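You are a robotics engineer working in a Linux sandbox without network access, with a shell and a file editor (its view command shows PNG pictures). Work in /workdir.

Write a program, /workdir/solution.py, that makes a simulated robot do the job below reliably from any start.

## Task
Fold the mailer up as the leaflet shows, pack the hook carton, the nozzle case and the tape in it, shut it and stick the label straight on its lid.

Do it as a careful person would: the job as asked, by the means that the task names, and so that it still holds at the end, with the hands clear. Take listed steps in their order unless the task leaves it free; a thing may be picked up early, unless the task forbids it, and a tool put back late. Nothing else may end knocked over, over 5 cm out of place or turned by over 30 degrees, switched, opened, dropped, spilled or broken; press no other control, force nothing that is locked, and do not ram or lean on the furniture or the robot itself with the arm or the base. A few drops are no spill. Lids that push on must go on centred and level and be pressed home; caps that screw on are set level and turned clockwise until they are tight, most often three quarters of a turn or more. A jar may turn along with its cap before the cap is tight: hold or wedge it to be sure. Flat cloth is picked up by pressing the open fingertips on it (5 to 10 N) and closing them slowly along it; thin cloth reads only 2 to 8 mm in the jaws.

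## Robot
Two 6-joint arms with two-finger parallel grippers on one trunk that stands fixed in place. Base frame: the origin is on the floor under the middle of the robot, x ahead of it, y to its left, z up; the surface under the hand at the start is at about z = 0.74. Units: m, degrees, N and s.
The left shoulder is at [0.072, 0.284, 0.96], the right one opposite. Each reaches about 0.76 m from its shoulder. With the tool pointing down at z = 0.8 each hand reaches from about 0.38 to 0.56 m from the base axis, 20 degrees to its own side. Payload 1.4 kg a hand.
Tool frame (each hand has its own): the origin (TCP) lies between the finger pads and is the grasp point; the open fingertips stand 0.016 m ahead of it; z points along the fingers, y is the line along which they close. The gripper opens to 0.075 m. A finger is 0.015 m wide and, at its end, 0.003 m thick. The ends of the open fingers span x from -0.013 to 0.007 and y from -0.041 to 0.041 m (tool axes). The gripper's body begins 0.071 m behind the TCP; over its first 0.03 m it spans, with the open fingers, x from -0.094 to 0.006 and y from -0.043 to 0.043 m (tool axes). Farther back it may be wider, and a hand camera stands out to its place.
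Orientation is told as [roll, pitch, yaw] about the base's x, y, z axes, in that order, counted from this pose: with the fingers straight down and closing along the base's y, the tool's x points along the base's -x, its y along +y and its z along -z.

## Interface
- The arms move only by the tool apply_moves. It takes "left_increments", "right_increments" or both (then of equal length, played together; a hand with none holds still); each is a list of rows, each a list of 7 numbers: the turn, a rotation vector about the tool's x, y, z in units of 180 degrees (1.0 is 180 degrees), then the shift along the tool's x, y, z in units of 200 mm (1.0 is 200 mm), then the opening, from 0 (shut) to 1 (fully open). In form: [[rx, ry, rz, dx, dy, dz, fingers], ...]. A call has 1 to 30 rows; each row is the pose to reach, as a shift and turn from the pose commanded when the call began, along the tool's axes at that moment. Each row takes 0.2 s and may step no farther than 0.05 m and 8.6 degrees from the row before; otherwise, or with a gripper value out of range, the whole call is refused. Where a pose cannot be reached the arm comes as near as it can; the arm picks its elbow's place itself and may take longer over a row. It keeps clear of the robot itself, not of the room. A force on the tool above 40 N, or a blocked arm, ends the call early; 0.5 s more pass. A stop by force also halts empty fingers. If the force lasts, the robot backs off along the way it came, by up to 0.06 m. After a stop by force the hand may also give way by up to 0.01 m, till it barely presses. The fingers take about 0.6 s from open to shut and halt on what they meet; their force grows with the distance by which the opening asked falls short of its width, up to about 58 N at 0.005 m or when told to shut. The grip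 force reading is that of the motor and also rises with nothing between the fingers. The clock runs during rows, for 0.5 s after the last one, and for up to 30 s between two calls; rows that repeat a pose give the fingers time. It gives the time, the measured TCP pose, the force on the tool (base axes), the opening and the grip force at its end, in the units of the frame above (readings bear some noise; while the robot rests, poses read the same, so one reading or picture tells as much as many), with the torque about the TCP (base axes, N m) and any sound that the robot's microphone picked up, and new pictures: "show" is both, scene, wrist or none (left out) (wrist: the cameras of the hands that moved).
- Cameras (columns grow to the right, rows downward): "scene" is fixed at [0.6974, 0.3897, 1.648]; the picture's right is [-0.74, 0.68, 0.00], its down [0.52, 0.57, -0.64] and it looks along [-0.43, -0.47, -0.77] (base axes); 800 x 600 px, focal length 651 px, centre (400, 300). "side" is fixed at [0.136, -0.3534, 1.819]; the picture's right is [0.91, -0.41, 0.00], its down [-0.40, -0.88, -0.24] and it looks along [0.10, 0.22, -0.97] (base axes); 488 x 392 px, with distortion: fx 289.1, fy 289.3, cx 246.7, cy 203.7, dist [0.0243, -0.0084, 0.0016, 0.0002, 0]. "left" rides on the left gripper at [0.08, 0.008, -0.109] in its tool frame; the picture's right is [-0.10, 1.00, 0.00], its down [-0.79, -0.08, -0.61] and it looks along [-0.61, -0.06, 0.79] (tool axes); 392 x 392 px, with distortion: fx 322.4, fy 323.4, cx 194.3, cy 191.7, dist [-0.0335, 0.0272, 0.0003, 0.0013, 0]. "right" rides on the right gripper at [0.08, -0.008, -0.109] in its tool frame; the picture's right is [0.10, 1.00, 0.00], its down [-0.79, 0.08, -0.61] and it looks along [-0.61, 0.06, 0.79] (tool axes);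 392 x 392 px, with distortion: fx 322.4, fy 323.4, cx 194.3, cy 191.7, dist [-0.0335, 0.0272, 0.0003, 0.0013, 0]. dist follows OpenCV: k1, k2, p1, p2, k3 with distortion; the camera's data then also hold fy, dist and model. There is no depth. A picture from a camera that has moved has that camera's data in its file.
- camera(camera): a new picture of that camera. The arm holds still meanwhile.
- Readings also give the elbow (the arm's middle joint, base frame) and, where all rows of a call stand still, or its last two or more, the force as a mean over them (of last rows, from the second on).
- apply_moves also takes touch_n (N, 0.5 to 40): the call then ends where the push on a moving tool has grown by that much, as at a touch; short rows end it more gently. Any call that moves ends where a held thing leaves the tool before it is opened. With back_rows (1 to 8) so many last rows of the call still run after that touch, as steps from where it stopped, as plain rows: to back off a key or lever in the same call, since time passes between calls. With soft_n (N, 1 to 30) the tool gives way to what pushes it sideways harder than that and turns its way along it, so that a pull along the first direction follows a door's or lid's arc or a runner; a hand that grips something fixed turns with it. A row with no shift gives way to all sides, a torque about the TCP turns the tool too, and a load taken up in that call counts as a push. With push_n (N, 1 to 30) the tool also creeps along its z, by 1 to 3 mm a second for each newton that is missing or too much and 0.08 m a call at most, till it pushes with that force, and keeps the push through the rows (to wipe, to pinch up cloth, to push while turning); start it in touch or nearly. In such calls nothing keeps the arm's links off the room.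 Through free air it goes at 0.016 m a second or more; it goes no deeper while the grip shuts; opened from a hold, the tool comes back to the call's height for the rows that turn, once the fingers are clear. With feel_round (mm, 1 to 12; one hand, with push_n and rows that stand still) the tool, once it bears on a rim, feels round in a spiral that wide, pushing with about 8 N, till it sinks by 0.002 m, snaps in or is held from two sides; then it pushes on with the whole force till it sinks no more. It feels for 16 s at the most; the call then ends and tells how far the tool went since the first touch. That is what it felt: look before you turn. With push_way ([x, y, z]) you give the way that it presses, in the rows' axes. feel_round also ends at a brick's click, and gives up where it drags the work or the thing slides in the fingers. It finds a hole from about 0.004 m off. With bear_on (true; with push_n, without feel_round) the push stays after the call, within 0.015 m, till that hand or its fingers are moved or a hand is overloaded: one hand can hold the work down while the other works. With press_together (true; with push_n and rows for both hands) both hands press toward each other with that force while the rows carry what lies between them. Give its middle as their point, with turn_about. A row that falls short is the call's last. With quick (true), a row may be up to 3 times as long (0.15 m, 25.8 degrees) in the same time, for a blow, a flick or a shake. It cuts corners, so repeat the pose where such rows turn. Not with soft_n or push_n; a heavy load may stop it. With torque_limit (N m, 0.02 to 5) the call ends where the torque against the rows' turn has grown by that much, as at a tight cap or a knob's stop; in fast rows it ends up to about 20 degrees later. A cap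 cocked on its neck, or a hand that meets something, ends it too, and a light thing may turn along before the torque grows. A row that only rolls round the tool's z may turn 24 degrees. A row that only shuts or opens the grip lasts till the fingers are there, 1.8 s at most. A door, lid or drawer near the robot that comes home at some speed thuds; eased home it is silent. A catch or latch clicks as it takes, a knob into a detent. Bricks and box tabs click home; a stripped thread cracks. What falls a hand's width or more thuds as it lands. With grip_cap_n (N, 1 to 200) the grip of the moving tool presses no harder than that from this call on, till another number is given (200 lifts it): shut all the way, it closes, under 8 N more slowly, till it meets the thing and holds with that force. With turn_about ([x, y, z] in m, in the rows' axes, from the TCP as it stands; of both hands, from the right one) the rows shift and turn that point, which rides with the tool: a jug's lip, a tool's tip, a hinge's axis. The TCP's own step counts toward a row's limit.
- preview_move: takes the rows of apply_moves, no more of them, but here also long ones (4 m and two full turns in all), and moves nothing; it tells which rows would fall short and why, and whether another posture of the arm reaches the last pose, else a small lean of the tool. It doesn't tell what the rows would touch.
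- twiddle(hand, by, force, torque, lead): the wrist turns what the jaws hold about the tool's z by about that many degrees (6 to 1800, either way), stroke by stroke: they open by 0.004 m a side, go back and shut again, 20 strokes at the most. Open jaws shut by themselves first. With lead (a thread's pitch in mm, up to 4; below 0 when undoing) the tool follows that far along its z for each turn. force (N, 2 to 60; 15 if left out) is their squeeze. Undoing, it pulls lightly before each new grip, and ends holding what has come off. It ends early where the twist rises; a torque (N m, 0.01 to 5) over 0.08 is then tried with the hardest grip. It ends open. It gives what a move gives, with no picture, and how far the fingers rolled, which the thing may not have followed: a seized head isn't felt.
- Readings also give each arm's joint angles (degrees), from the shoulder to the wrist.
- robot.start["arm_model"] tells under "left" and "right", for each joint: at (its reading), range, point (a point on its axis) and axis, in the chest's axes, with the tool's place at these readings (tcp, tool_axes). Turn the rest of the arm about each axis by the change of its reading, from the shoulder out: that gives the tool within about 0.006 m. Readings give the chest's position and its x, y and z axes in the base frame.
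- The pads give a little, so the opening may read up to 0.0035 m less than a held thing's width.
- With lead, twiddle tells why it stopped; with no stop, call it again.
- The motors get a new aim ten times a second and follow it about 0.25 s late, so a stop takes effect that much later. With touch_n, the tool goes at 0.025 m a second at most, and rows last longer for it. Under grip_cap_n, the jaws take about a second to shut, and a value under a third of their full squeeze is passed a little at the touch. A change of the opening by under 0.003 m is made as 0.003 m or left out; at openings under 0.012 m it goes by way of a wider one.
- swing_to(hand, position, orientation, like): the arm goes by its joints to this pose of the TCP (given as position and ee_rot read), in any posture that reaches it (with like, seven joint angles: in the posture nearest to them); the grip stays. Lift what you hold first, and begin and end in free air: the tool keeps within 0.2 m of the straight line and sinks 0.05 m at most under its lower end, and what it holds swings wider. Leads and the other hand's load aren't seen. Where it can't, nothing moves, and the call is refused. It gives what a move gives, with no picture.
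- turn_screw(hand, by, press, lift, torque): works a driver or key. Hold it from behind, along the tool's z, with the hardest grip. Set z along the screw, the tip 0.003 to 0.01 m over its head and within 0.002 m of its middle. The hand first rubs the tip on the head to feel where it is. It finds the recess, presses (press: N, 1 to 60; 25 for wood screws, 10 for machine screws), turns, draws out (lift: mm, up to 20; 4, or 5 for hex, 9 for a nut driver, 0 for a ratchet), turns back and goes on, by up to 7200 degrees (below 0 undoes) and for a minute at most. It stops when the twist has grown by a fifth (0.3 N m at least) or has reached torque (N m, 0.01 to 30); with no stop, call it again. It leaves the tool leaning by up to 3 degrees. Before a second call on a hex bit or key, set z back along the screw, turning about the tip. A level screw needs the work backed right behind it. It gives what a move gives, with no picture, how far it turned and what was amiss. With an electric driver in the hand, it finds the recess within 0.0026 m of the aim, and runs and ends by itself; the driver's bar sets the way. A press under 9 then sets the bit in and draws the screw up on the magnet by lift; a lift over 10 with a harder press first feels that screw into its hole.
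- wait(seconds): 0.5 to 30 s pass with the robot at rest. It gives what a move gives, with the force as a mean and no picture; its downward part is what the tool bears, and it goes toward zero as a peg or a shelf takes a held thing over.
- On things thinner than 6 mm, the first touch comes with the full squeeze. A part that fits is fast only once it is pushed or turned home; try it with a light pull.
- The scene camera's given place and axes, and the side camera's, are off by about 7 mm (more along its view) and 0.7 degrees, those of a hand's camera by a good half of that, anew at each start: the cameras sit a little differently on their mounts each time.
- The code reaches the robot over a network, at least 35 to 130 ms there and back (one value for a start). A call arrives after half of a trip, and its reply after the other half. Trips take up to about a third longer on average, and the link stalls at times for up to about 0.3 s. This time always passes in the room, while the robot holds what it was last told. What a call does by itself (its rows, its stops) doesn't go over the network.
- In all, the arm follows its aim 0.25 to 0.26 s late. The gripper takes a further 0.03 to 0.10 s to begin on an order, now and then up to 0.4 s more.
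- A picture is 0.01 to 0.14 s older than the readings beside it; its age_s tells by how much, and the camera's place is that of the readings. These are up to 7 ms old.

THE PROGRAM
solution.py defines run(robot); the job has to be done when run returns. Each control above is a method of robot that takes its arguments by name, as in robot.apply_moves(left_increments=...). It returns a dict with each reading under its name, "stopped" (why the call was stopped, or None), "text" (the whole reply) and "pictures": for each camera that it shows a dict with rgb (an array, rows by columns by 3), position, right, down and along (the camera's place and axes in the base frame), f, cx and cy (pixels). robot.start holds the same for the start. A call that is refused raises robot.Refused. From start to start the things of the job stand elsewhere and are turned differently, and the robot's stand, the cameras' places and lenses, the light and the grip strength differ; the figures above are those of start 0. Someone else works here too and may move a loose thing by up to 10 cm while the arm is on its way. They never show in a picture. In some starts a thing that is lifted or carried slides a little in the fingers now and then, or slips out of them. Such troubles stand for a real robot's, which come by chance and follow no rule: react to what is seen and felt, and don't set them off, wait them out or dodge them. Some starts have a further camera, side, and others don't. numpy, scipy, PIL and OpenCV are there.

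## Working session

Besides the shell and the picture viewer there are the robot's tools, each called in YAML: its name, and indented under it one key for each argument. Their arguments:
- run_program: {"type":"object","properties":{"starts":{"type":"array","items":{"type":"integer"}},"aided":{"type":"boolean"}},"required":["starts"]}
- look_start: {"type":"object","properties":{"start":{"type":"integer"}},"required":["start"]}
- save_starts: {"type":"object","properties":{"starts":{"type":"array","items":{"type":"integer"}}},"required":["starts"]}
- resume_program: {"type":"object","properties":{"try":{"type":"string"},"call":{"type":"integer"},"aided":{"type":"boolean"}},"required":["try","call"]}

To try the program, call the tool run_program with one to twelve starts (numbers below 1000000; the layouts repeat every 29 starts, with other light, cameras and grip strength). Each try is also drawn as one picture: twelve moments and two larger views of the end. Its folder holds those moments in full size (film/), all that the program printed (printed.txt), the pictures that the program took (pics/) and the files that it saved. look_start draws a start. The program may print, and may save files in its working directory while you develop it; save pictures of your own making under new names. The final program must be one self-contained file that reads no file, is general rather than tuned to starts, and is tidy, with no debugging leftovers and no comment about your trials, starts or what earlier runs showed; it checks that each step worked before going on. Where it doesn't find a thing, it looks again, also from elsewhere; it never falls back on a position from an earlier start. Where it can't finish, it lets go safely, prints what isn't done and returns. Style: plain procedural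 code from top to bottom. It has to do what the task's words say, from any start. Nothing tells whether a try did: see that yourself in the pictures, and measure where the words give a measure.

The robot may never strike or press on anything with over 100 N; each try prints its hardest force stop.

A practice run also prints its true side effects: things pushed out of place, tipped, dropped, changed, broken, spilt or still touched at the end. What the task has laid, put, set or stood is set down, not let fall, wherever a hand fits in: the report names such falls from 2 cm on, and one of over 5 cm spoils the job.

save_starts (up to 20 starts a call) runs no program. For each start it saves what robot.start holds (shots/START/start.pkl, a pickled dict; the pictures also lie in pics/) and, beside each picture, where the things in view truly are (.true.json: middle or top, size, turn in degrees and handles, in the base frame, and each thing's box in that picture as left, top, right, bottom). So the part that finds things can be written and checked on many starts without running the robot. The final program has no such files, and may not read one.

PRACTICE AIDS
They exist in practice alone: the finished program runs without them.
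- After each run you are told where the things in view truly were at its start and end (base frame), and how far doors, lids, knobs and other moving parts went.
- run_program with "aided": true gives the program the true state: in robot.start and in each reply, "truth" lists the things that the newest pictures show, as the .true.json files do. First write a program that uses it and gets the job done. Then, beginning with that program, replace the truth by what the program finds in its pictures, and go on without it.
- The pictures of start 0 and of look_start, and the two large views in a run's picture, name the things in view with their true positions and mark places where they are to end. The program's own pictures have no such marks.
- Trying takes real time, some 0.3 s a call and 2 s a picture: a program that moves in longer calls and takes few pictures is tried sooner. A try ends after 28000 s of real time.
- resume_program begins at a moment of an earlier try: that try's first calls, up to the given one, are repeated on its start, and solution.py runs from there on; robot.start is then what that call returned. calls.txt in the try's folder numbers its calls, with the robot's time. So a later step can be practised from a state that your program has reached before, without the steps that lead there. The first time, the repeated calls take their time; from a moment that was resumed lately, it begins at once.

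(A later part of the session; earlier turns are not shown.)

```bash
cd /workdir && ls && ls src dev && cat mk.sh && wc -l src/*.py dev/*.py
```

```text
__pycache__
dev
mk.sh
pics
runs
shots
solution.py
src
start0
v
dev:
cal0.py
cal1.py
devlib.py
dry.py
e1.py
e2.py
e3.py
e_back.py
e_back2.py
e_front.py
fit0.py
geo.py
h_lid_old.py
kin.py
lay.py
lib0.py
load.py
maps.py
obst.py
p1.py
p2.py
p3.py
pr.sh
r1.py
reach.py
refine.py
show.py
show2.py
t1.py
t10.py
t11.py
t12.py
t13.py
t2.py
t3.py
t4.py
t5.py
t6.py
t7.py
t8.py
t9.py
tips.py
vis0.py

src:
a_base.py
b_cam.py
c_frame.py
d_model.py
e_walls.py
f_sides.py
g_pack.py
h_lid.py
i_label.py
#!/bin/bash
cd /workdir; cat src/*.py dev/devlib.py ${1:-dev/e1.py} > solution.py; python3 -m py_compile solution.py
   230 src/a_base.py
   260 src/b_cam.py
    72 src/c_frame.py
    47 src/d_model.py
    72 src/e_walls.py
   198 src/f_sides.py
    48 src/g_pack.py
   111 src/h_lid.py
    74 src/i_label.py
    41 dev/cal0.py
    45 dev/cal1.py
   135 dev/devlib.py
    84 dev/dry.py
    20 dev/e1.py
     6 dev/e2.py
    24 dev/e3.py
    27 dev/e_back.py
    20 dev/e_back2.py
    32 dev/e_front.py
    73 dev/fit0.py
    94 dev/geo.py
    78 dev/h_lid_old.py
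    21 dev/kin.py
     5 dev/lay.py
    89 dev/lib0.py
    10 dev/load.py
    16 dev/maps.py
    29 dev/obst.py
    26 dev/p1.py
    21 dev/p2.py
    17 dev/p3.py
    10 dev/r1.py
    19 dev/reach.py
    22 dev/refine.py
    21 dev/show.py
    17 dev/show2.py
    13 dev/t1.py
    14 dev/t10.py
     7 dev/t11.py
     6 dev/t12.py
    28 dev/t13.py
    20 dev/t2.py
     7 dev/t3.py
    14 dev/t4.py
    11 dev/t5.py
     6 dev/t6.py
    17 dev/t7.py
    19 dev/t8.py
     7 dev/t9.py
    30 dev/tips.py
    27 dev/vis0.py
  2340 total
```

```bash
cd /workdir && cat src/a_base.py src/b_cam.py
```

```text
"""Fold a roll-end mailer, pack three things in it, shut it and label it.

Lengths are in metres unless a name or comment says mm; angles are in degrees.
The mailer's frame has its origin on the table under the middle of the base panel,
u toward the lid, v to the left and z up.
"""
import re
from collections import namedtuple
from types import SimpleNamespace

import cv2
import numpy as np
from scipy.ndimage import map_coordinates
from scipy.optimize import least_squares
from scipy.spatial.transform import Rotation

HANDS = ("left", "right")
SIGN = {"left": 1, "right": -1}
OTHER = {"left": "right", "right": "left"}
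TABLE = 0.74
JAW = 0.075
STIFFNESS = 2.7  # of an arm against an upward push, N per mm
X, Y, Z = np.eye(3)
DOWN = np.diag([-1.0, 1.0, -1.0])
TIP = np.array([0.0, 0.0, 0.016])
LIMITS = np.array([[-148, 173], [-88, 118], [25, 175], [-88, 88], [2, 178], [-118, 118]], float)
UPPER_ARM, FOREARM, WRIST_LINK = 0.264, (0.245, 0.06), 0.074
WRIST = np.array([-0.044, 0.0, -0.1663])

S = SimpleNamespace()


class Failed(Exception):
    """A step that did not work and cannot be made good."""


# ---------------------------------------------------------------- geometry

def turn(axis, degrees):
    """Rotation matrix about a unit axis."""
    return cv2.Rodrigues(np.asarray(axis, float) * np.radians(degrees))[0]


def turn_of(R):
    """Rotation vector of a matrix, in degrees."""
    return Rotation.from_matrix(R).as_rotvec(degrees=True)


def unit(v):
    return np.asarray(v, float) / np.linalg.norm(v)


def from_angles(angles):
    return Rotation.from_euler("xyz", angles, degrees=True).as_matrix() @ DOWN


# ---------------------------------------------------------------- arms

def joints(hand, p, R):
    """Joint angles for a tool pose; beyond the arm's length, those of the stretched arm."""
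    s = SIGN[hand]
    wrist = p + R @ WRIST - [0.06, 0.3 * s, 0.96]
    heading = np.arctan2(wrist[1], wrist[0])
    out = np.array([np.cos(heading), np.sin(heading), 0.0])
    across = np.array([-out[1], out[0], 0.0])
    pitch = np.arctan2(R[:, 2] @ out, R[2, 2]) % (2 * np.pi)
    link = np.sin(pitch) * out + np.cos(pitch) * Z
    hinge = np.cos(pitch) * -out + np.sin(pitch) * Z
    end = wrist - WRIST_LINK * link
    r, h, fore = end @ out - 0.02, end[2], np.hypot(*FOREARM)
    cosine = (r * r + h * h - UPPER_ARM ** 2 - fore ** 2) / (2 * UPPER_ARM * fore)
    bend = np.arccos(np.clip(cosine, -1, 1))
    shoulder = np.arctan2(r, h) - np.arctan2(fore * np.sin(bend), UPPER_ARM + fore * np.cos(bend))
    elbow = bend + np.arctan2(FOREARM[1], FOREARM[0])
    lean = np.pi / 2 + s * np.arcsin(np.clip(R[:, 2] @ across, -1, 1))
    roll = s * np.arctan2(-R[:, 1] @ hinge, -R[:, 0] @ hinge)
    return np.degrees([-s * heading, shoulder, elbow, pitch - shoulder - elbow, lean, roll])


def tool_pose(hand, q):
    s = SIGN[hand]
    R = turn(Z, -s * q[0])
    p = np.array([0.06, 0.3 * s, 0.96]) + 0.02 * R[:, 0]
    R = R @ turn(Y, q[1])
    p = p + UPPER_ARM * R[:, 2]
    R = R @ turn(Y, q[2])
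    p = p + R @ [-FOREARM[1], 0, FOREARM[0]]
    R = R @ turn(Y, q[3])
    p = p + WRIST_LINK * R[:, 2]
    R = R @ turn(X, -s * (q[4] - 90)) @ turn(Z, -s * q[5])
    return p - R @ WRIST, R


def room(hand, p, R):
    """Degrees left to the nearest joint limit at this pose."""
    q = joints(hand, p, R)
    return min((q - LIMITS[:, 0]).min(), (LIMITS[:, 1] - q).min())


def true_pose(hand, p, R, errors=None):
    """Where the tool really is when the motors read this pose.

    The errors are six joint offsets, a shift of the arm's foot (mm) and the sag of two joints.
    """
    e = S.errors[hand] if errors is None else errors
    q = joints(hand, p, R)
    beyond = p - tool_pose(hand, q)[0] if q[2] < LIMITS[2, 0] else 0
    q = q + e[:6]
    q[2] += e[9] * np.sin(np.radians(q[1] + q[2]))
    q[3] += e[10] * np.sin(np.radians(q[1] + q[2] + q[3]))
    p, R = tool_pose(hand, q)
    return p + beyond + e[6:9] / 1000, R


def read_pose(hand, p, R):
    """The pose to command so that the tool really gets to this one."""
    aim_p, aim_R = p, R
    for _ in range(3):
        got_p, got_R = true_pose(hand, aim_p, aim_R)
        aim_p, aim_R = aim_p + p - got_p, R @ got_R.T @ aim_R
    return aim_p, Rotation.from_matrix(aim_R).as_matrix()


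def reading(hand):
    return np.array(S.last[hand + "_position"]), from_angles(S.last[hand + "_ee_rot"])


def where(hand):
    """The true pose of the TCP now."""
    return true_pose(hand, *reading(hand))


def aim(hand):
    """The true pose that the hand was last sent to."""
    return true_pose(hand, *S.command[hand])


def rows_between(ways, step, swing):
    """Cut each hand's list of (place, axes, opening) into equally many short rows."""
    rows = {hand: [] for hand in ways}
    now = {hand: aim(hand) for hand in ways}
    for index in range(max(len(way) for way in ways.values())):
        goal = {hand: way[min(index, len(way) - 1)] for hand, way in ways.items()}
        shift = {hand: goal[hand][0] - now[hand][0] for hand in ways}
        spin = {hand: turn_of(goal[hand][1] @ now[hand][1].T) for hand in ways}
        count = max(max(np.linalg.norm(shift[h]) / step, np.linalg.norm(spin[h]) / swing) for h in ways)
        count = max(1, int(np.ceil(count - 0.01)))
        for hand in ways:
            for part in np.arange(1, count + 1) / count:
                pose = now[hand][0] + part * shift[hand], turn(spin[hand], part) @ now[hand][1]
                rows[hand].append((*read_pose(hand, *pose), goal[hand][2]))
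            now[hand] = goal[hand][:2]
    return rows


def send(rows, **options):
    """One call of up to 30 rows. Tells why it stopped early, if it did."""
    increments = {}
    for hand in rows:
        p0, R0 = S.command[hand]
        increments[hand + "_increments"] = [
            [*(turn_of(R0.T @ R) / 180), *(R0.T @ (p - p0) / 0.2), float(np.clip(opening / JAW, 0, 1))]
            for p, R, opening in rows[hand]]
    S.last = S.robot.apply_moves(**increments, **options)
    S.heard += re.findall(r"click|thud", S.last["text"])
    stopped = S.last["stopped"]
    for hand in rows:
        p, R, S.opening[hand] = rows[hand][-1]
        short = hand + " hand out of reach" in S.last["text"]
        S.command[hand] = reading(hand) if S.last["stopped"] or short else (p, R)
        stopped = "out of reach" if short else stopped
    if S.last["stopped"]:
        # A stop also takes the load off the idle hand, which may be holding the mailer down.
        for hand in set(HANDS) - set(rows):
            before, S.command[hand] = aim(hand), reading(hand)
            if np.linalg.norm(before[0] - aim(hand)[0]) > 0.004 and "left the tool" in stopped:
                send(rows_between({hand: [(*before, S.opening[hand])]}, 0.01, 5))
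    return stopped


def move(ways, step=0.035, swing=7.5, rest=0, holding=False, **options):
    """Take one or both hands through their waypoints; False if they stopped or fell short.

    Card that slips off the fingers ends a call; unless a thing is being held, the move then goes on.
    """
    rows = rows_between(ways, step, swing)
    rows = {hand: way + way[-1:] * rest for hand, way in rows.items()}
    while all(rows.values()):
        S.stopped = send({hand: way[:30] for hand, way in rows.items()}, **options)
        slipped = re.search(r"row (\d+).*left the tool", S.stopped or "")
        if slipped and not holding:
            ahead = {hand: way[int(slipped[1]) - 1:] for hand, way in rows.items()}
            rows = rows_between({hand: [(*true_pose(hand, p, R), opening) for p, R, opening in way]
                                 for hand, way in ahead.items()}, step, swing)
        elif S.stopped:
            return False
        else:
            rows = {hand: way[30:] for hand, way in rows.items()}
    return True


def go(hand, p, R, opening=None, **options):
    return move({hand: [(p, R, S.opening[hand] if opening is None else opening)]}, **options)


def travel(goals):
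    """Take hands through free air to their waypoints by turning each joint evenly."""
    ways = {}
    for hand, (p, R, opening) in goals.items():
        between = np.linspace(joints(hand, *aim(hand)), joints(hand, p, R), 5)[1:-1]
        ways[hand] = [(*tool_pose(hand, q), opening) for q in between] + [(p, R, opening)]
    return move(ways, step=0.045)


def park_pose(hand):
    return np.array([0.29, 0.38 * SIGN[hand], 0.97]), DOWN, S.opening[hand]


def begin(robot):
    S.robot, S.last, S.heard = robot, robot.start, []
    S.command = {hand: reading(hand) for hand in HANDS}
    S.opening = {hand: S.last[hand + "_opening"] for hand in HANDS}
    S.errors = {hand: np.zeros(17) for hand in HANDS}
    S.fixed = {name: camera_of(picture) for name, picture in robot.start["pictures"].items() if name not in HANDS}
    S.mount = {}
    for hand in HANDS:
        camera, (p, R) = camera_of(robot.start["pictures"][hand]), reading(hand)
        S.mount[hand] = camera._replace(p=R.T @ (camera.p - p), R=R.T @ camera.R)


# ---------------------------------------------------------------- cameras

Camera = namedtuple("Camera", "p R focal centre dist")
View = namedtuple("View", "name camera rgb")


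def camera_of(picture):
    axes = Rotation.from_matrix(np.column_stack([picture[k] for k in ("right", "down", "along")])).as_matrix()
    return Camera(np.array(picture["position"], float), axes,
                  np.array([picture["f"], picture.get("fy", picture["f"])]),
                  np.array([picture["cx"], picture["cy"]]), np.array(picture.get("dist", np.zeros(5)), float))


def nudged(camera, change):
    """The camera shifted (mm) and turned (degrees) along its parent's axes."""
    return camera._replace(p=camera.p + change[:3] / 1000, R=turn(change[3:], 1) @ camera.R)


def hand_camera(hand, read, errors=None):
    e = S.errors[hand] if errors is None else errors
    p, R = true_pose(hand, *read, e)
    mount = nudged(S.mount[hand], e[11:])
    return mount._replace(p=p + R @ mount.p, R=R @ mount.R)


def project(camera, points):
    """Pixels of points; those behind the camera or far outside its view land off the picture."""
    local = (points - camera.p) @ camera.R
    depth = np.maximum(local[..., 2], 1e-3)
    x, y = np.clip(local[..., 0] / depth, -1.5, 1.5), np.clip(local[..., 1] / depth, -1.5, 1.5)
    k1, k2, p1, p2, k3 = camera.dist
    r2 = x * x + y * y
    gain = 1 + r2 * (k1 + r2 * (k2 + r2 * k3))
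    bent = np.stack([x * gain + 2 * p1 * x * y + p2 * (r2 + 2 * x * x),
                     y * gain + p1 * (r2 + 2 * y * y) + 2 * p2 * x * y], -1)
    return bent * camera.focal + camera.centre


def look(name):
    rgb = S.robot.camera(camera=name)["pictures"][name]["rgb"]
    return View(name, hand_camera(name, reading(name)) if name in HANDS else S.fixed[name], rgb)


def top_view(view, centre, z, half, cell):
    """The picture laid onto a level plane: rows run along x, columns along y. Also where it has data."""
    steps = np.arange(-round(half / cell), round(half / cell) + 1) * cell
    x, y = np.meshgrid(centre[0] + steps, centre[1] + steps, indexing="ij")
    pixels = project(view.camera, np.stack([x, y, np.full_like(x, z)], -1)).astype(np.float32)
    seen = ((pixels >= 0) & (pixels <= np.array(view.rgb.shape[1::-1]) - 1)).all(-1)
    return cv2.remap(view.rgb, pixels[..., 0], pixels[..., 1], cv2.INTER_LINEAR).astype(np.float32), seen


# ---------------------------------------------------------------- the flat blank

BOARD = 0.003
# Left half of the blank's outline (u, v in mm), in runs that have card on their right.
OUTLINE = [
    [(-118.5, 11), (-118.5, 89)],
    [(-116.5, 91), (-114.8, 115.3), (-100.6, 139.5), (-60, 139.5)],
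    [(-55.1, 143), (-55.1, 158)],
    [(-51.2, 160), (-47.8, 227.3), (-42, 227.3)],
    [(-14, 227.3), (14, 227.3)],
    [(42, 227.3), (47.8, 227.3), (51.2, 160)],
    [(55.1, 158), (55.1, 143)],
    [(60, 139.5), (100.6, 139.5), (114.8, 115.3), (115.7, 104)],
    [(127.4, 102.8), (135.4, 113.6), (148.6, 126.4), (165.3, 138), (196.8, 138), (216.5, 84)],
    [(226, 77.5), (263, 77.5), (272.6, 74.4), (279.5, 67.4), (282.8, 58), (282.8, 0)]]
SLOTS = [[(17, 84.5), (39, 84.5)], [(39, 89), (17, 89)], [(-39, 84.5), (-17, 84.5)], [(-17, 89), (-39, 89)]]


def frame_of(pose):
    """Origin and axes of the mailer from its x, y and yaw."""
    return np.array([pose[0], pose[1], TABLE]), turn(Z, pose[2])


def outline_points(pose):
    """Points along the flat blank's upper edge, and the way out of the card at each."""
    points, normals = [], []
    for line in OUTLINE + SLOTS:
        for a, b in zip(np.array(line[:-1], float), np.array(line[1:], float)):
            length, along = np.linalg.norm(b - a), unit(b - a)
            count = max(1, int((length - 3) / 4))
            for distance in 1.5 + (length - 3) * (np.arange(count) + 0.5) / count:
                for mirror in ([1, 1, 1], [1, -1, 1]):
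                    points.append(np.r_[(a + distance * along) / 1000, BOARD] * mirror)
                    normals.append(np.r_[-along[1], along[0], 0] * mirror)
    origin, axes = frame_of(pose)
    return np.array(points) @ axes.T + origin, np.array(normals) @ axes.T


def find_blank(views):
    """Rough x, y and yaw of the blank, by sliding its shape over the card-coloured part of the table."""
    cell, half, centre = 0.005, 0.7, (0.4, 0.0)
    votes = 0
    for view in views:
        rgb, seen = top_view(view, centre, TABLE, half, cell)
        warmth, bright = np.log((rgb[..., 0] + 5) / (rgb[..., 2] + 5)), rgb.mean(-1)
        lit = seen & (bright > 70)
        warmth -= np.percentile(warmth[lit], 25)
        votes = votes + (lit & (warmth > 0.25) & (warmth < 0.9)) * 1.0 - (lit & (warmth < 0.18) & (bright < 215))
    side = np.array([corner for line in OUTLINE for corner in line]) / 1000
    shape = np.vstack([side, side[::-1] * [1, -1]])
    best = (-np.inf, None)
    for yaw in range(-60, 61, 2):
        inside = np.zeros((131, 131), np.uint8)
        cv2.fillPoly(inside, [np.int32((shape @ turn(Z, yaw)[:2, :2].T / cell + 65)[:, ::-1] * 16)], 1, shift=4)
        rim = cv2.dilate(inside, np.ones((11, 11), np.uint8)) - inside
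        score = cv2.filter2D(np.float32(votes), -1, np.float32(inside) - 1.5 * rim, borderType=cv2.BORDER_CONSTANT)
        row, column = np.unravel_index(score.argmax(), score.shape)
        if score.max() / inside.sum() > best[0]:
            best = (score.max() / inside.sum(), np.r_[centre + np.array([row, column]) * cell - half, yaw])
    return best


def fit_outline(view, pose, reach=40):
    """The camera's true place that puts the blank's outline on its edges in the picture.

    Gives the camera, the covariance of its place (mm, degrees) and how many edge points agree.
    """
    smooth = cv2.GaussianBlur(np.float32(view.rgb), (0, 0), 0.7)
    warmth, bright = smooth[..., 0] - smooth[..., 2], smooth.mean(-1)
    points, normals = outline_points(pose)
    change = np.zeros(6)
    for span in [r for r in (40, 25, 15, 8, 5, 3, 3) if r <= reach]:
        camera = nudged(view.camera, change)
        pixels = project(camera, points)
        along = project(camera, points + 0.001 * np.cross(normals, Z)) - pixels
        out = np.c_[-along[:, 1], along[:, 0]] / (np.linalg.norm(along, axis=1, keepdims=True) + 1e-9)
        out *= np.sign(((project(camera, points + 0.001 * normals) - pixels) * out).sum(1, keepdims=True))
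        offsets = np.arange(-span - 3, span + 3.01, 0.5)
        line = (pixels[:, None] + offsets[:, None] * out[:, None])[..., ::-1].transpose(2, 0, 1)
        warm, light = (map_coordinates(layer, line, order=1, cval=np.nan) for layer in (warmth, bright))
        drop = np.nan_to_num((warm[:, 4:-8] - warm[:, 8:-4]) * (light[:, 12:] > 70) * (light[:, :-12] > 90))
        shift, strength = peak(drop, offsets[6:-6])
        found = strength > 15
        if found.sum() < 20:
            return view.camera, None, 0
        edge = (pixels + shift[:, None] * out)[found]

        def misses(x):
            return ((project(nudged(view.camera, x), points[found]) - edge) * out[found]).sum(1)

        prior = np.diag([1 / 20 ** 2] * 3 + [1 / 6 ** 2] * 3) * max(1, span / 3) ** 3
        change, covariance = robust_steps(misses, change, prior, max(0.5, span / 5))
    return nudged(view.camera, change), covariance, int((np.abs(misses(change)) < 0.7).sum())


def peak(profiles, offsets):
    """Place and height of each row's highest value; no height where that lies at an end."""
    rows, top = np.arange(len(profiles)), profiles.argmax(1)
    inner = np.clip(top, 1, profiles.shape[1] - 2)
    before, height, after = (profiles[rows, inner + k] for k in (-1, 0, 1))
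    fraction = np.clip(0.5 * (before - after) / np.minimum(before + after - 2 * height, -1e-6), -1, 1)
    return offsets[inner] + fraction * (offsets[1] - offsets[0]), height * (top == inner)


def robust_steps(misses, x, prior, scale, count=4):
    """Gauss-Newton steps that give little weight to misses far over the scale."""
    for _ in range(count):
        miss = misses(x)
        slopes = np.column_stack([(misses(x + 0.01 * e) - miss) / 0.01 for e in np.eye(len(x))])
        weight = 1 / (1 + (miss / scale) ** 2)
        normal = slopes.T @ (weight[:, None] * slopes) + prior
        x = x - np.linalg.solve(normal, slopes.T @ (weight * miss) + prior @ x)
    return x, np.linalg.inv(normal)


# ---------------------------------------------------------------- calibration

FINGERTIPS = np.array([[0.006, -0.039, 0.016], [0.006, 0.039, 0.016]])
ERROR_SIZES = np.array([2] * 6 + [6] * 3 + [0.7] * 2 + [4] * 3 + [0.7] * 3, float)


def fingertip_pixels(hand, views):
    """The ends of the open fingers: they stay dark while the background changes."""
    lightest = np.sort([np.float32(view.rgb).mean(-1) for view in views], 0)[-len(views) // 3]
    tips = []
    for guess in project(S.mount[hand], FINGERTIPS):
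        left, top = np.int32(guess) - 40
        patch = cv2.resize(lightest[top:top + 85, left:left + 80], None, fx=4, fy=4, interpolation=cv2.INTER_CUBIC)
        dark = patch < (np.percentile(patch, 3) + np.median(patch[:100])) / 2
        _, labels, boxes, _ = cv2.connectedComponentsWithStats(np.uint8(dark))
        finger = 1 + boxes[1:, cv2.CC_STAT_AREA].argmax()
        end = boxes[finger, cv2.CC_STAT_TOP]
        tips.append([left + (np.where(labels[end + 8] == finger)[0].mean() + 0.5) / 4 - 0.5, top + end / 4 - 0.5])
    return np.array(tips)


def viewing_poses(hand, pose):
    """Tool poses of many kinds from which the hand's camera sees much of the blank."""
    s, (origin, axes) = SIGN[hand], frame_of(pose)
    poses = []
    for u, v, yaw, ahead, inward in [
            (50, 70, -15, 0, 0), (60, 30, 20, -25, 0), (30, 60, 45, 15, 10), (80, 60, 60, -10, 30), (20, 20, 85, 0, 0),
            (40, 60, 90, 30, -5), (60, 90, 115, -10, -10), (70, 20, 110, 10, 35), (40, 100, 55, 5, -20)]:
        R = axes @ turn(Y, -ahead) @ turn(X, -s * inward) @ turn(Z, -s * yaw) @ DOWN
        target = origin + axes @ [u / 1000, s * v / 1000, 0]
        toward_shoulder = unit([0.06, 0.3 * s, TABLE] - target)
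        sight = R @ [-0.5, 0, 0.866]
        for retreat in np.arange(0, 0.16, 0.02):
            camera = target + retreat * toward_shoulder + sight * 0.25 / sight[2]
            p = camera - R @ S.mount[hand].p
            if room(hand, p, R) > 5 and camera[0] > 0.2 and p[2] > TABLE + 0.09:
                poses.append((p, R))
                break
    return poses


def survey(hand, pose):
    """Look at the blank from all round; for each view the reading and the camera's place in the mailer's frame."""
    origin, axes = frame_of(pose)
    views, sightings = [], []
    for p, R in viewing_poses(hand, pose):
        go(hand, p, R, JAW, step=0.045, rest=1)
        views.append(look(hand))
        camera, covariance, count = fit_outline(views[-1], pose)
        if count >= 50:
            spread = np.kron(np.eye(2), axes)
            covariance = spread.T @ covariance @ spread * 0.3 + np.diag([1.0] * 3 + [0.04] * 3)
            sightings.append((reading(hand), axes.T @ (camera.p - origin), axes.T @ camera.R,
                              np.linalg.cholesky(np.linalg.inv(covariance)).T))
    if len(sightings) < 4:
        raise Failed("the mailer is not seen well enough by the %s hand" % hand)
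    return sightings, fingertip_pixels(hand, views)


def calibrate(pose, surveys):
    """Set both arms' errors from their surveys, and give the mailer's pose in the frame that they then share."""
    def misses(x):
        origin, axes = frame_of(pose + x[:3] * [0.001, 0.001, 1])
        parts = [x[:3] / [15, 15, 2]]
        for hand, errors in zip(HANDS, x[3:].reshape(2, -1)):
            sightings, tips = surveys[hand]
            parts += [errors / ERROR_SIZES, (project(nudged(S.mount[hand], errors[11:]), FINGERTIPS) - tips).ravel() / 0.5]
            for read, p, R, weight in sightings:
                camera = hand_camera(hand, read, errors)
                parts.append(weight @ np.r_[(axes.T @ (camera.p - origin) - p) * 1000, turn_of(axes.T @ camera.R @ R.T)])
        return np.concatenate(parts)

    fit = least_squares(misses, np.zeros(37), loss="soft_l1", f_scale=2.0, diff_step=None, max_nfev=25)
    S.errors = dict(zip(HANDS, fit.x[3:].reshape(2, -1)))
    return pose + fit.x[:3] * [0.001, 0.001, 1]


def find_mailer():
    """Find the blank and use it as the target that calibrates the arms and the fixed cameras."""
    move({hand: [park_pose(hand)] for hand in HANDS}, step=0.045)
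    views = [look(name) for name in S.fixed]
    score, pose = find_blank(views)
    surveys = {}
    for hand in HANDS:
        surveys[hand] = survey(hand, pose)
        go(hand, *park_pose(hand), step=0.045)
    S.pose = calibrate(pose, surveys)
    for view in views:
        camera, _, count = fit_outline(view, S.pose, reach=15)
        if count >= 80:
            S.fixed[view.name] = camera
```

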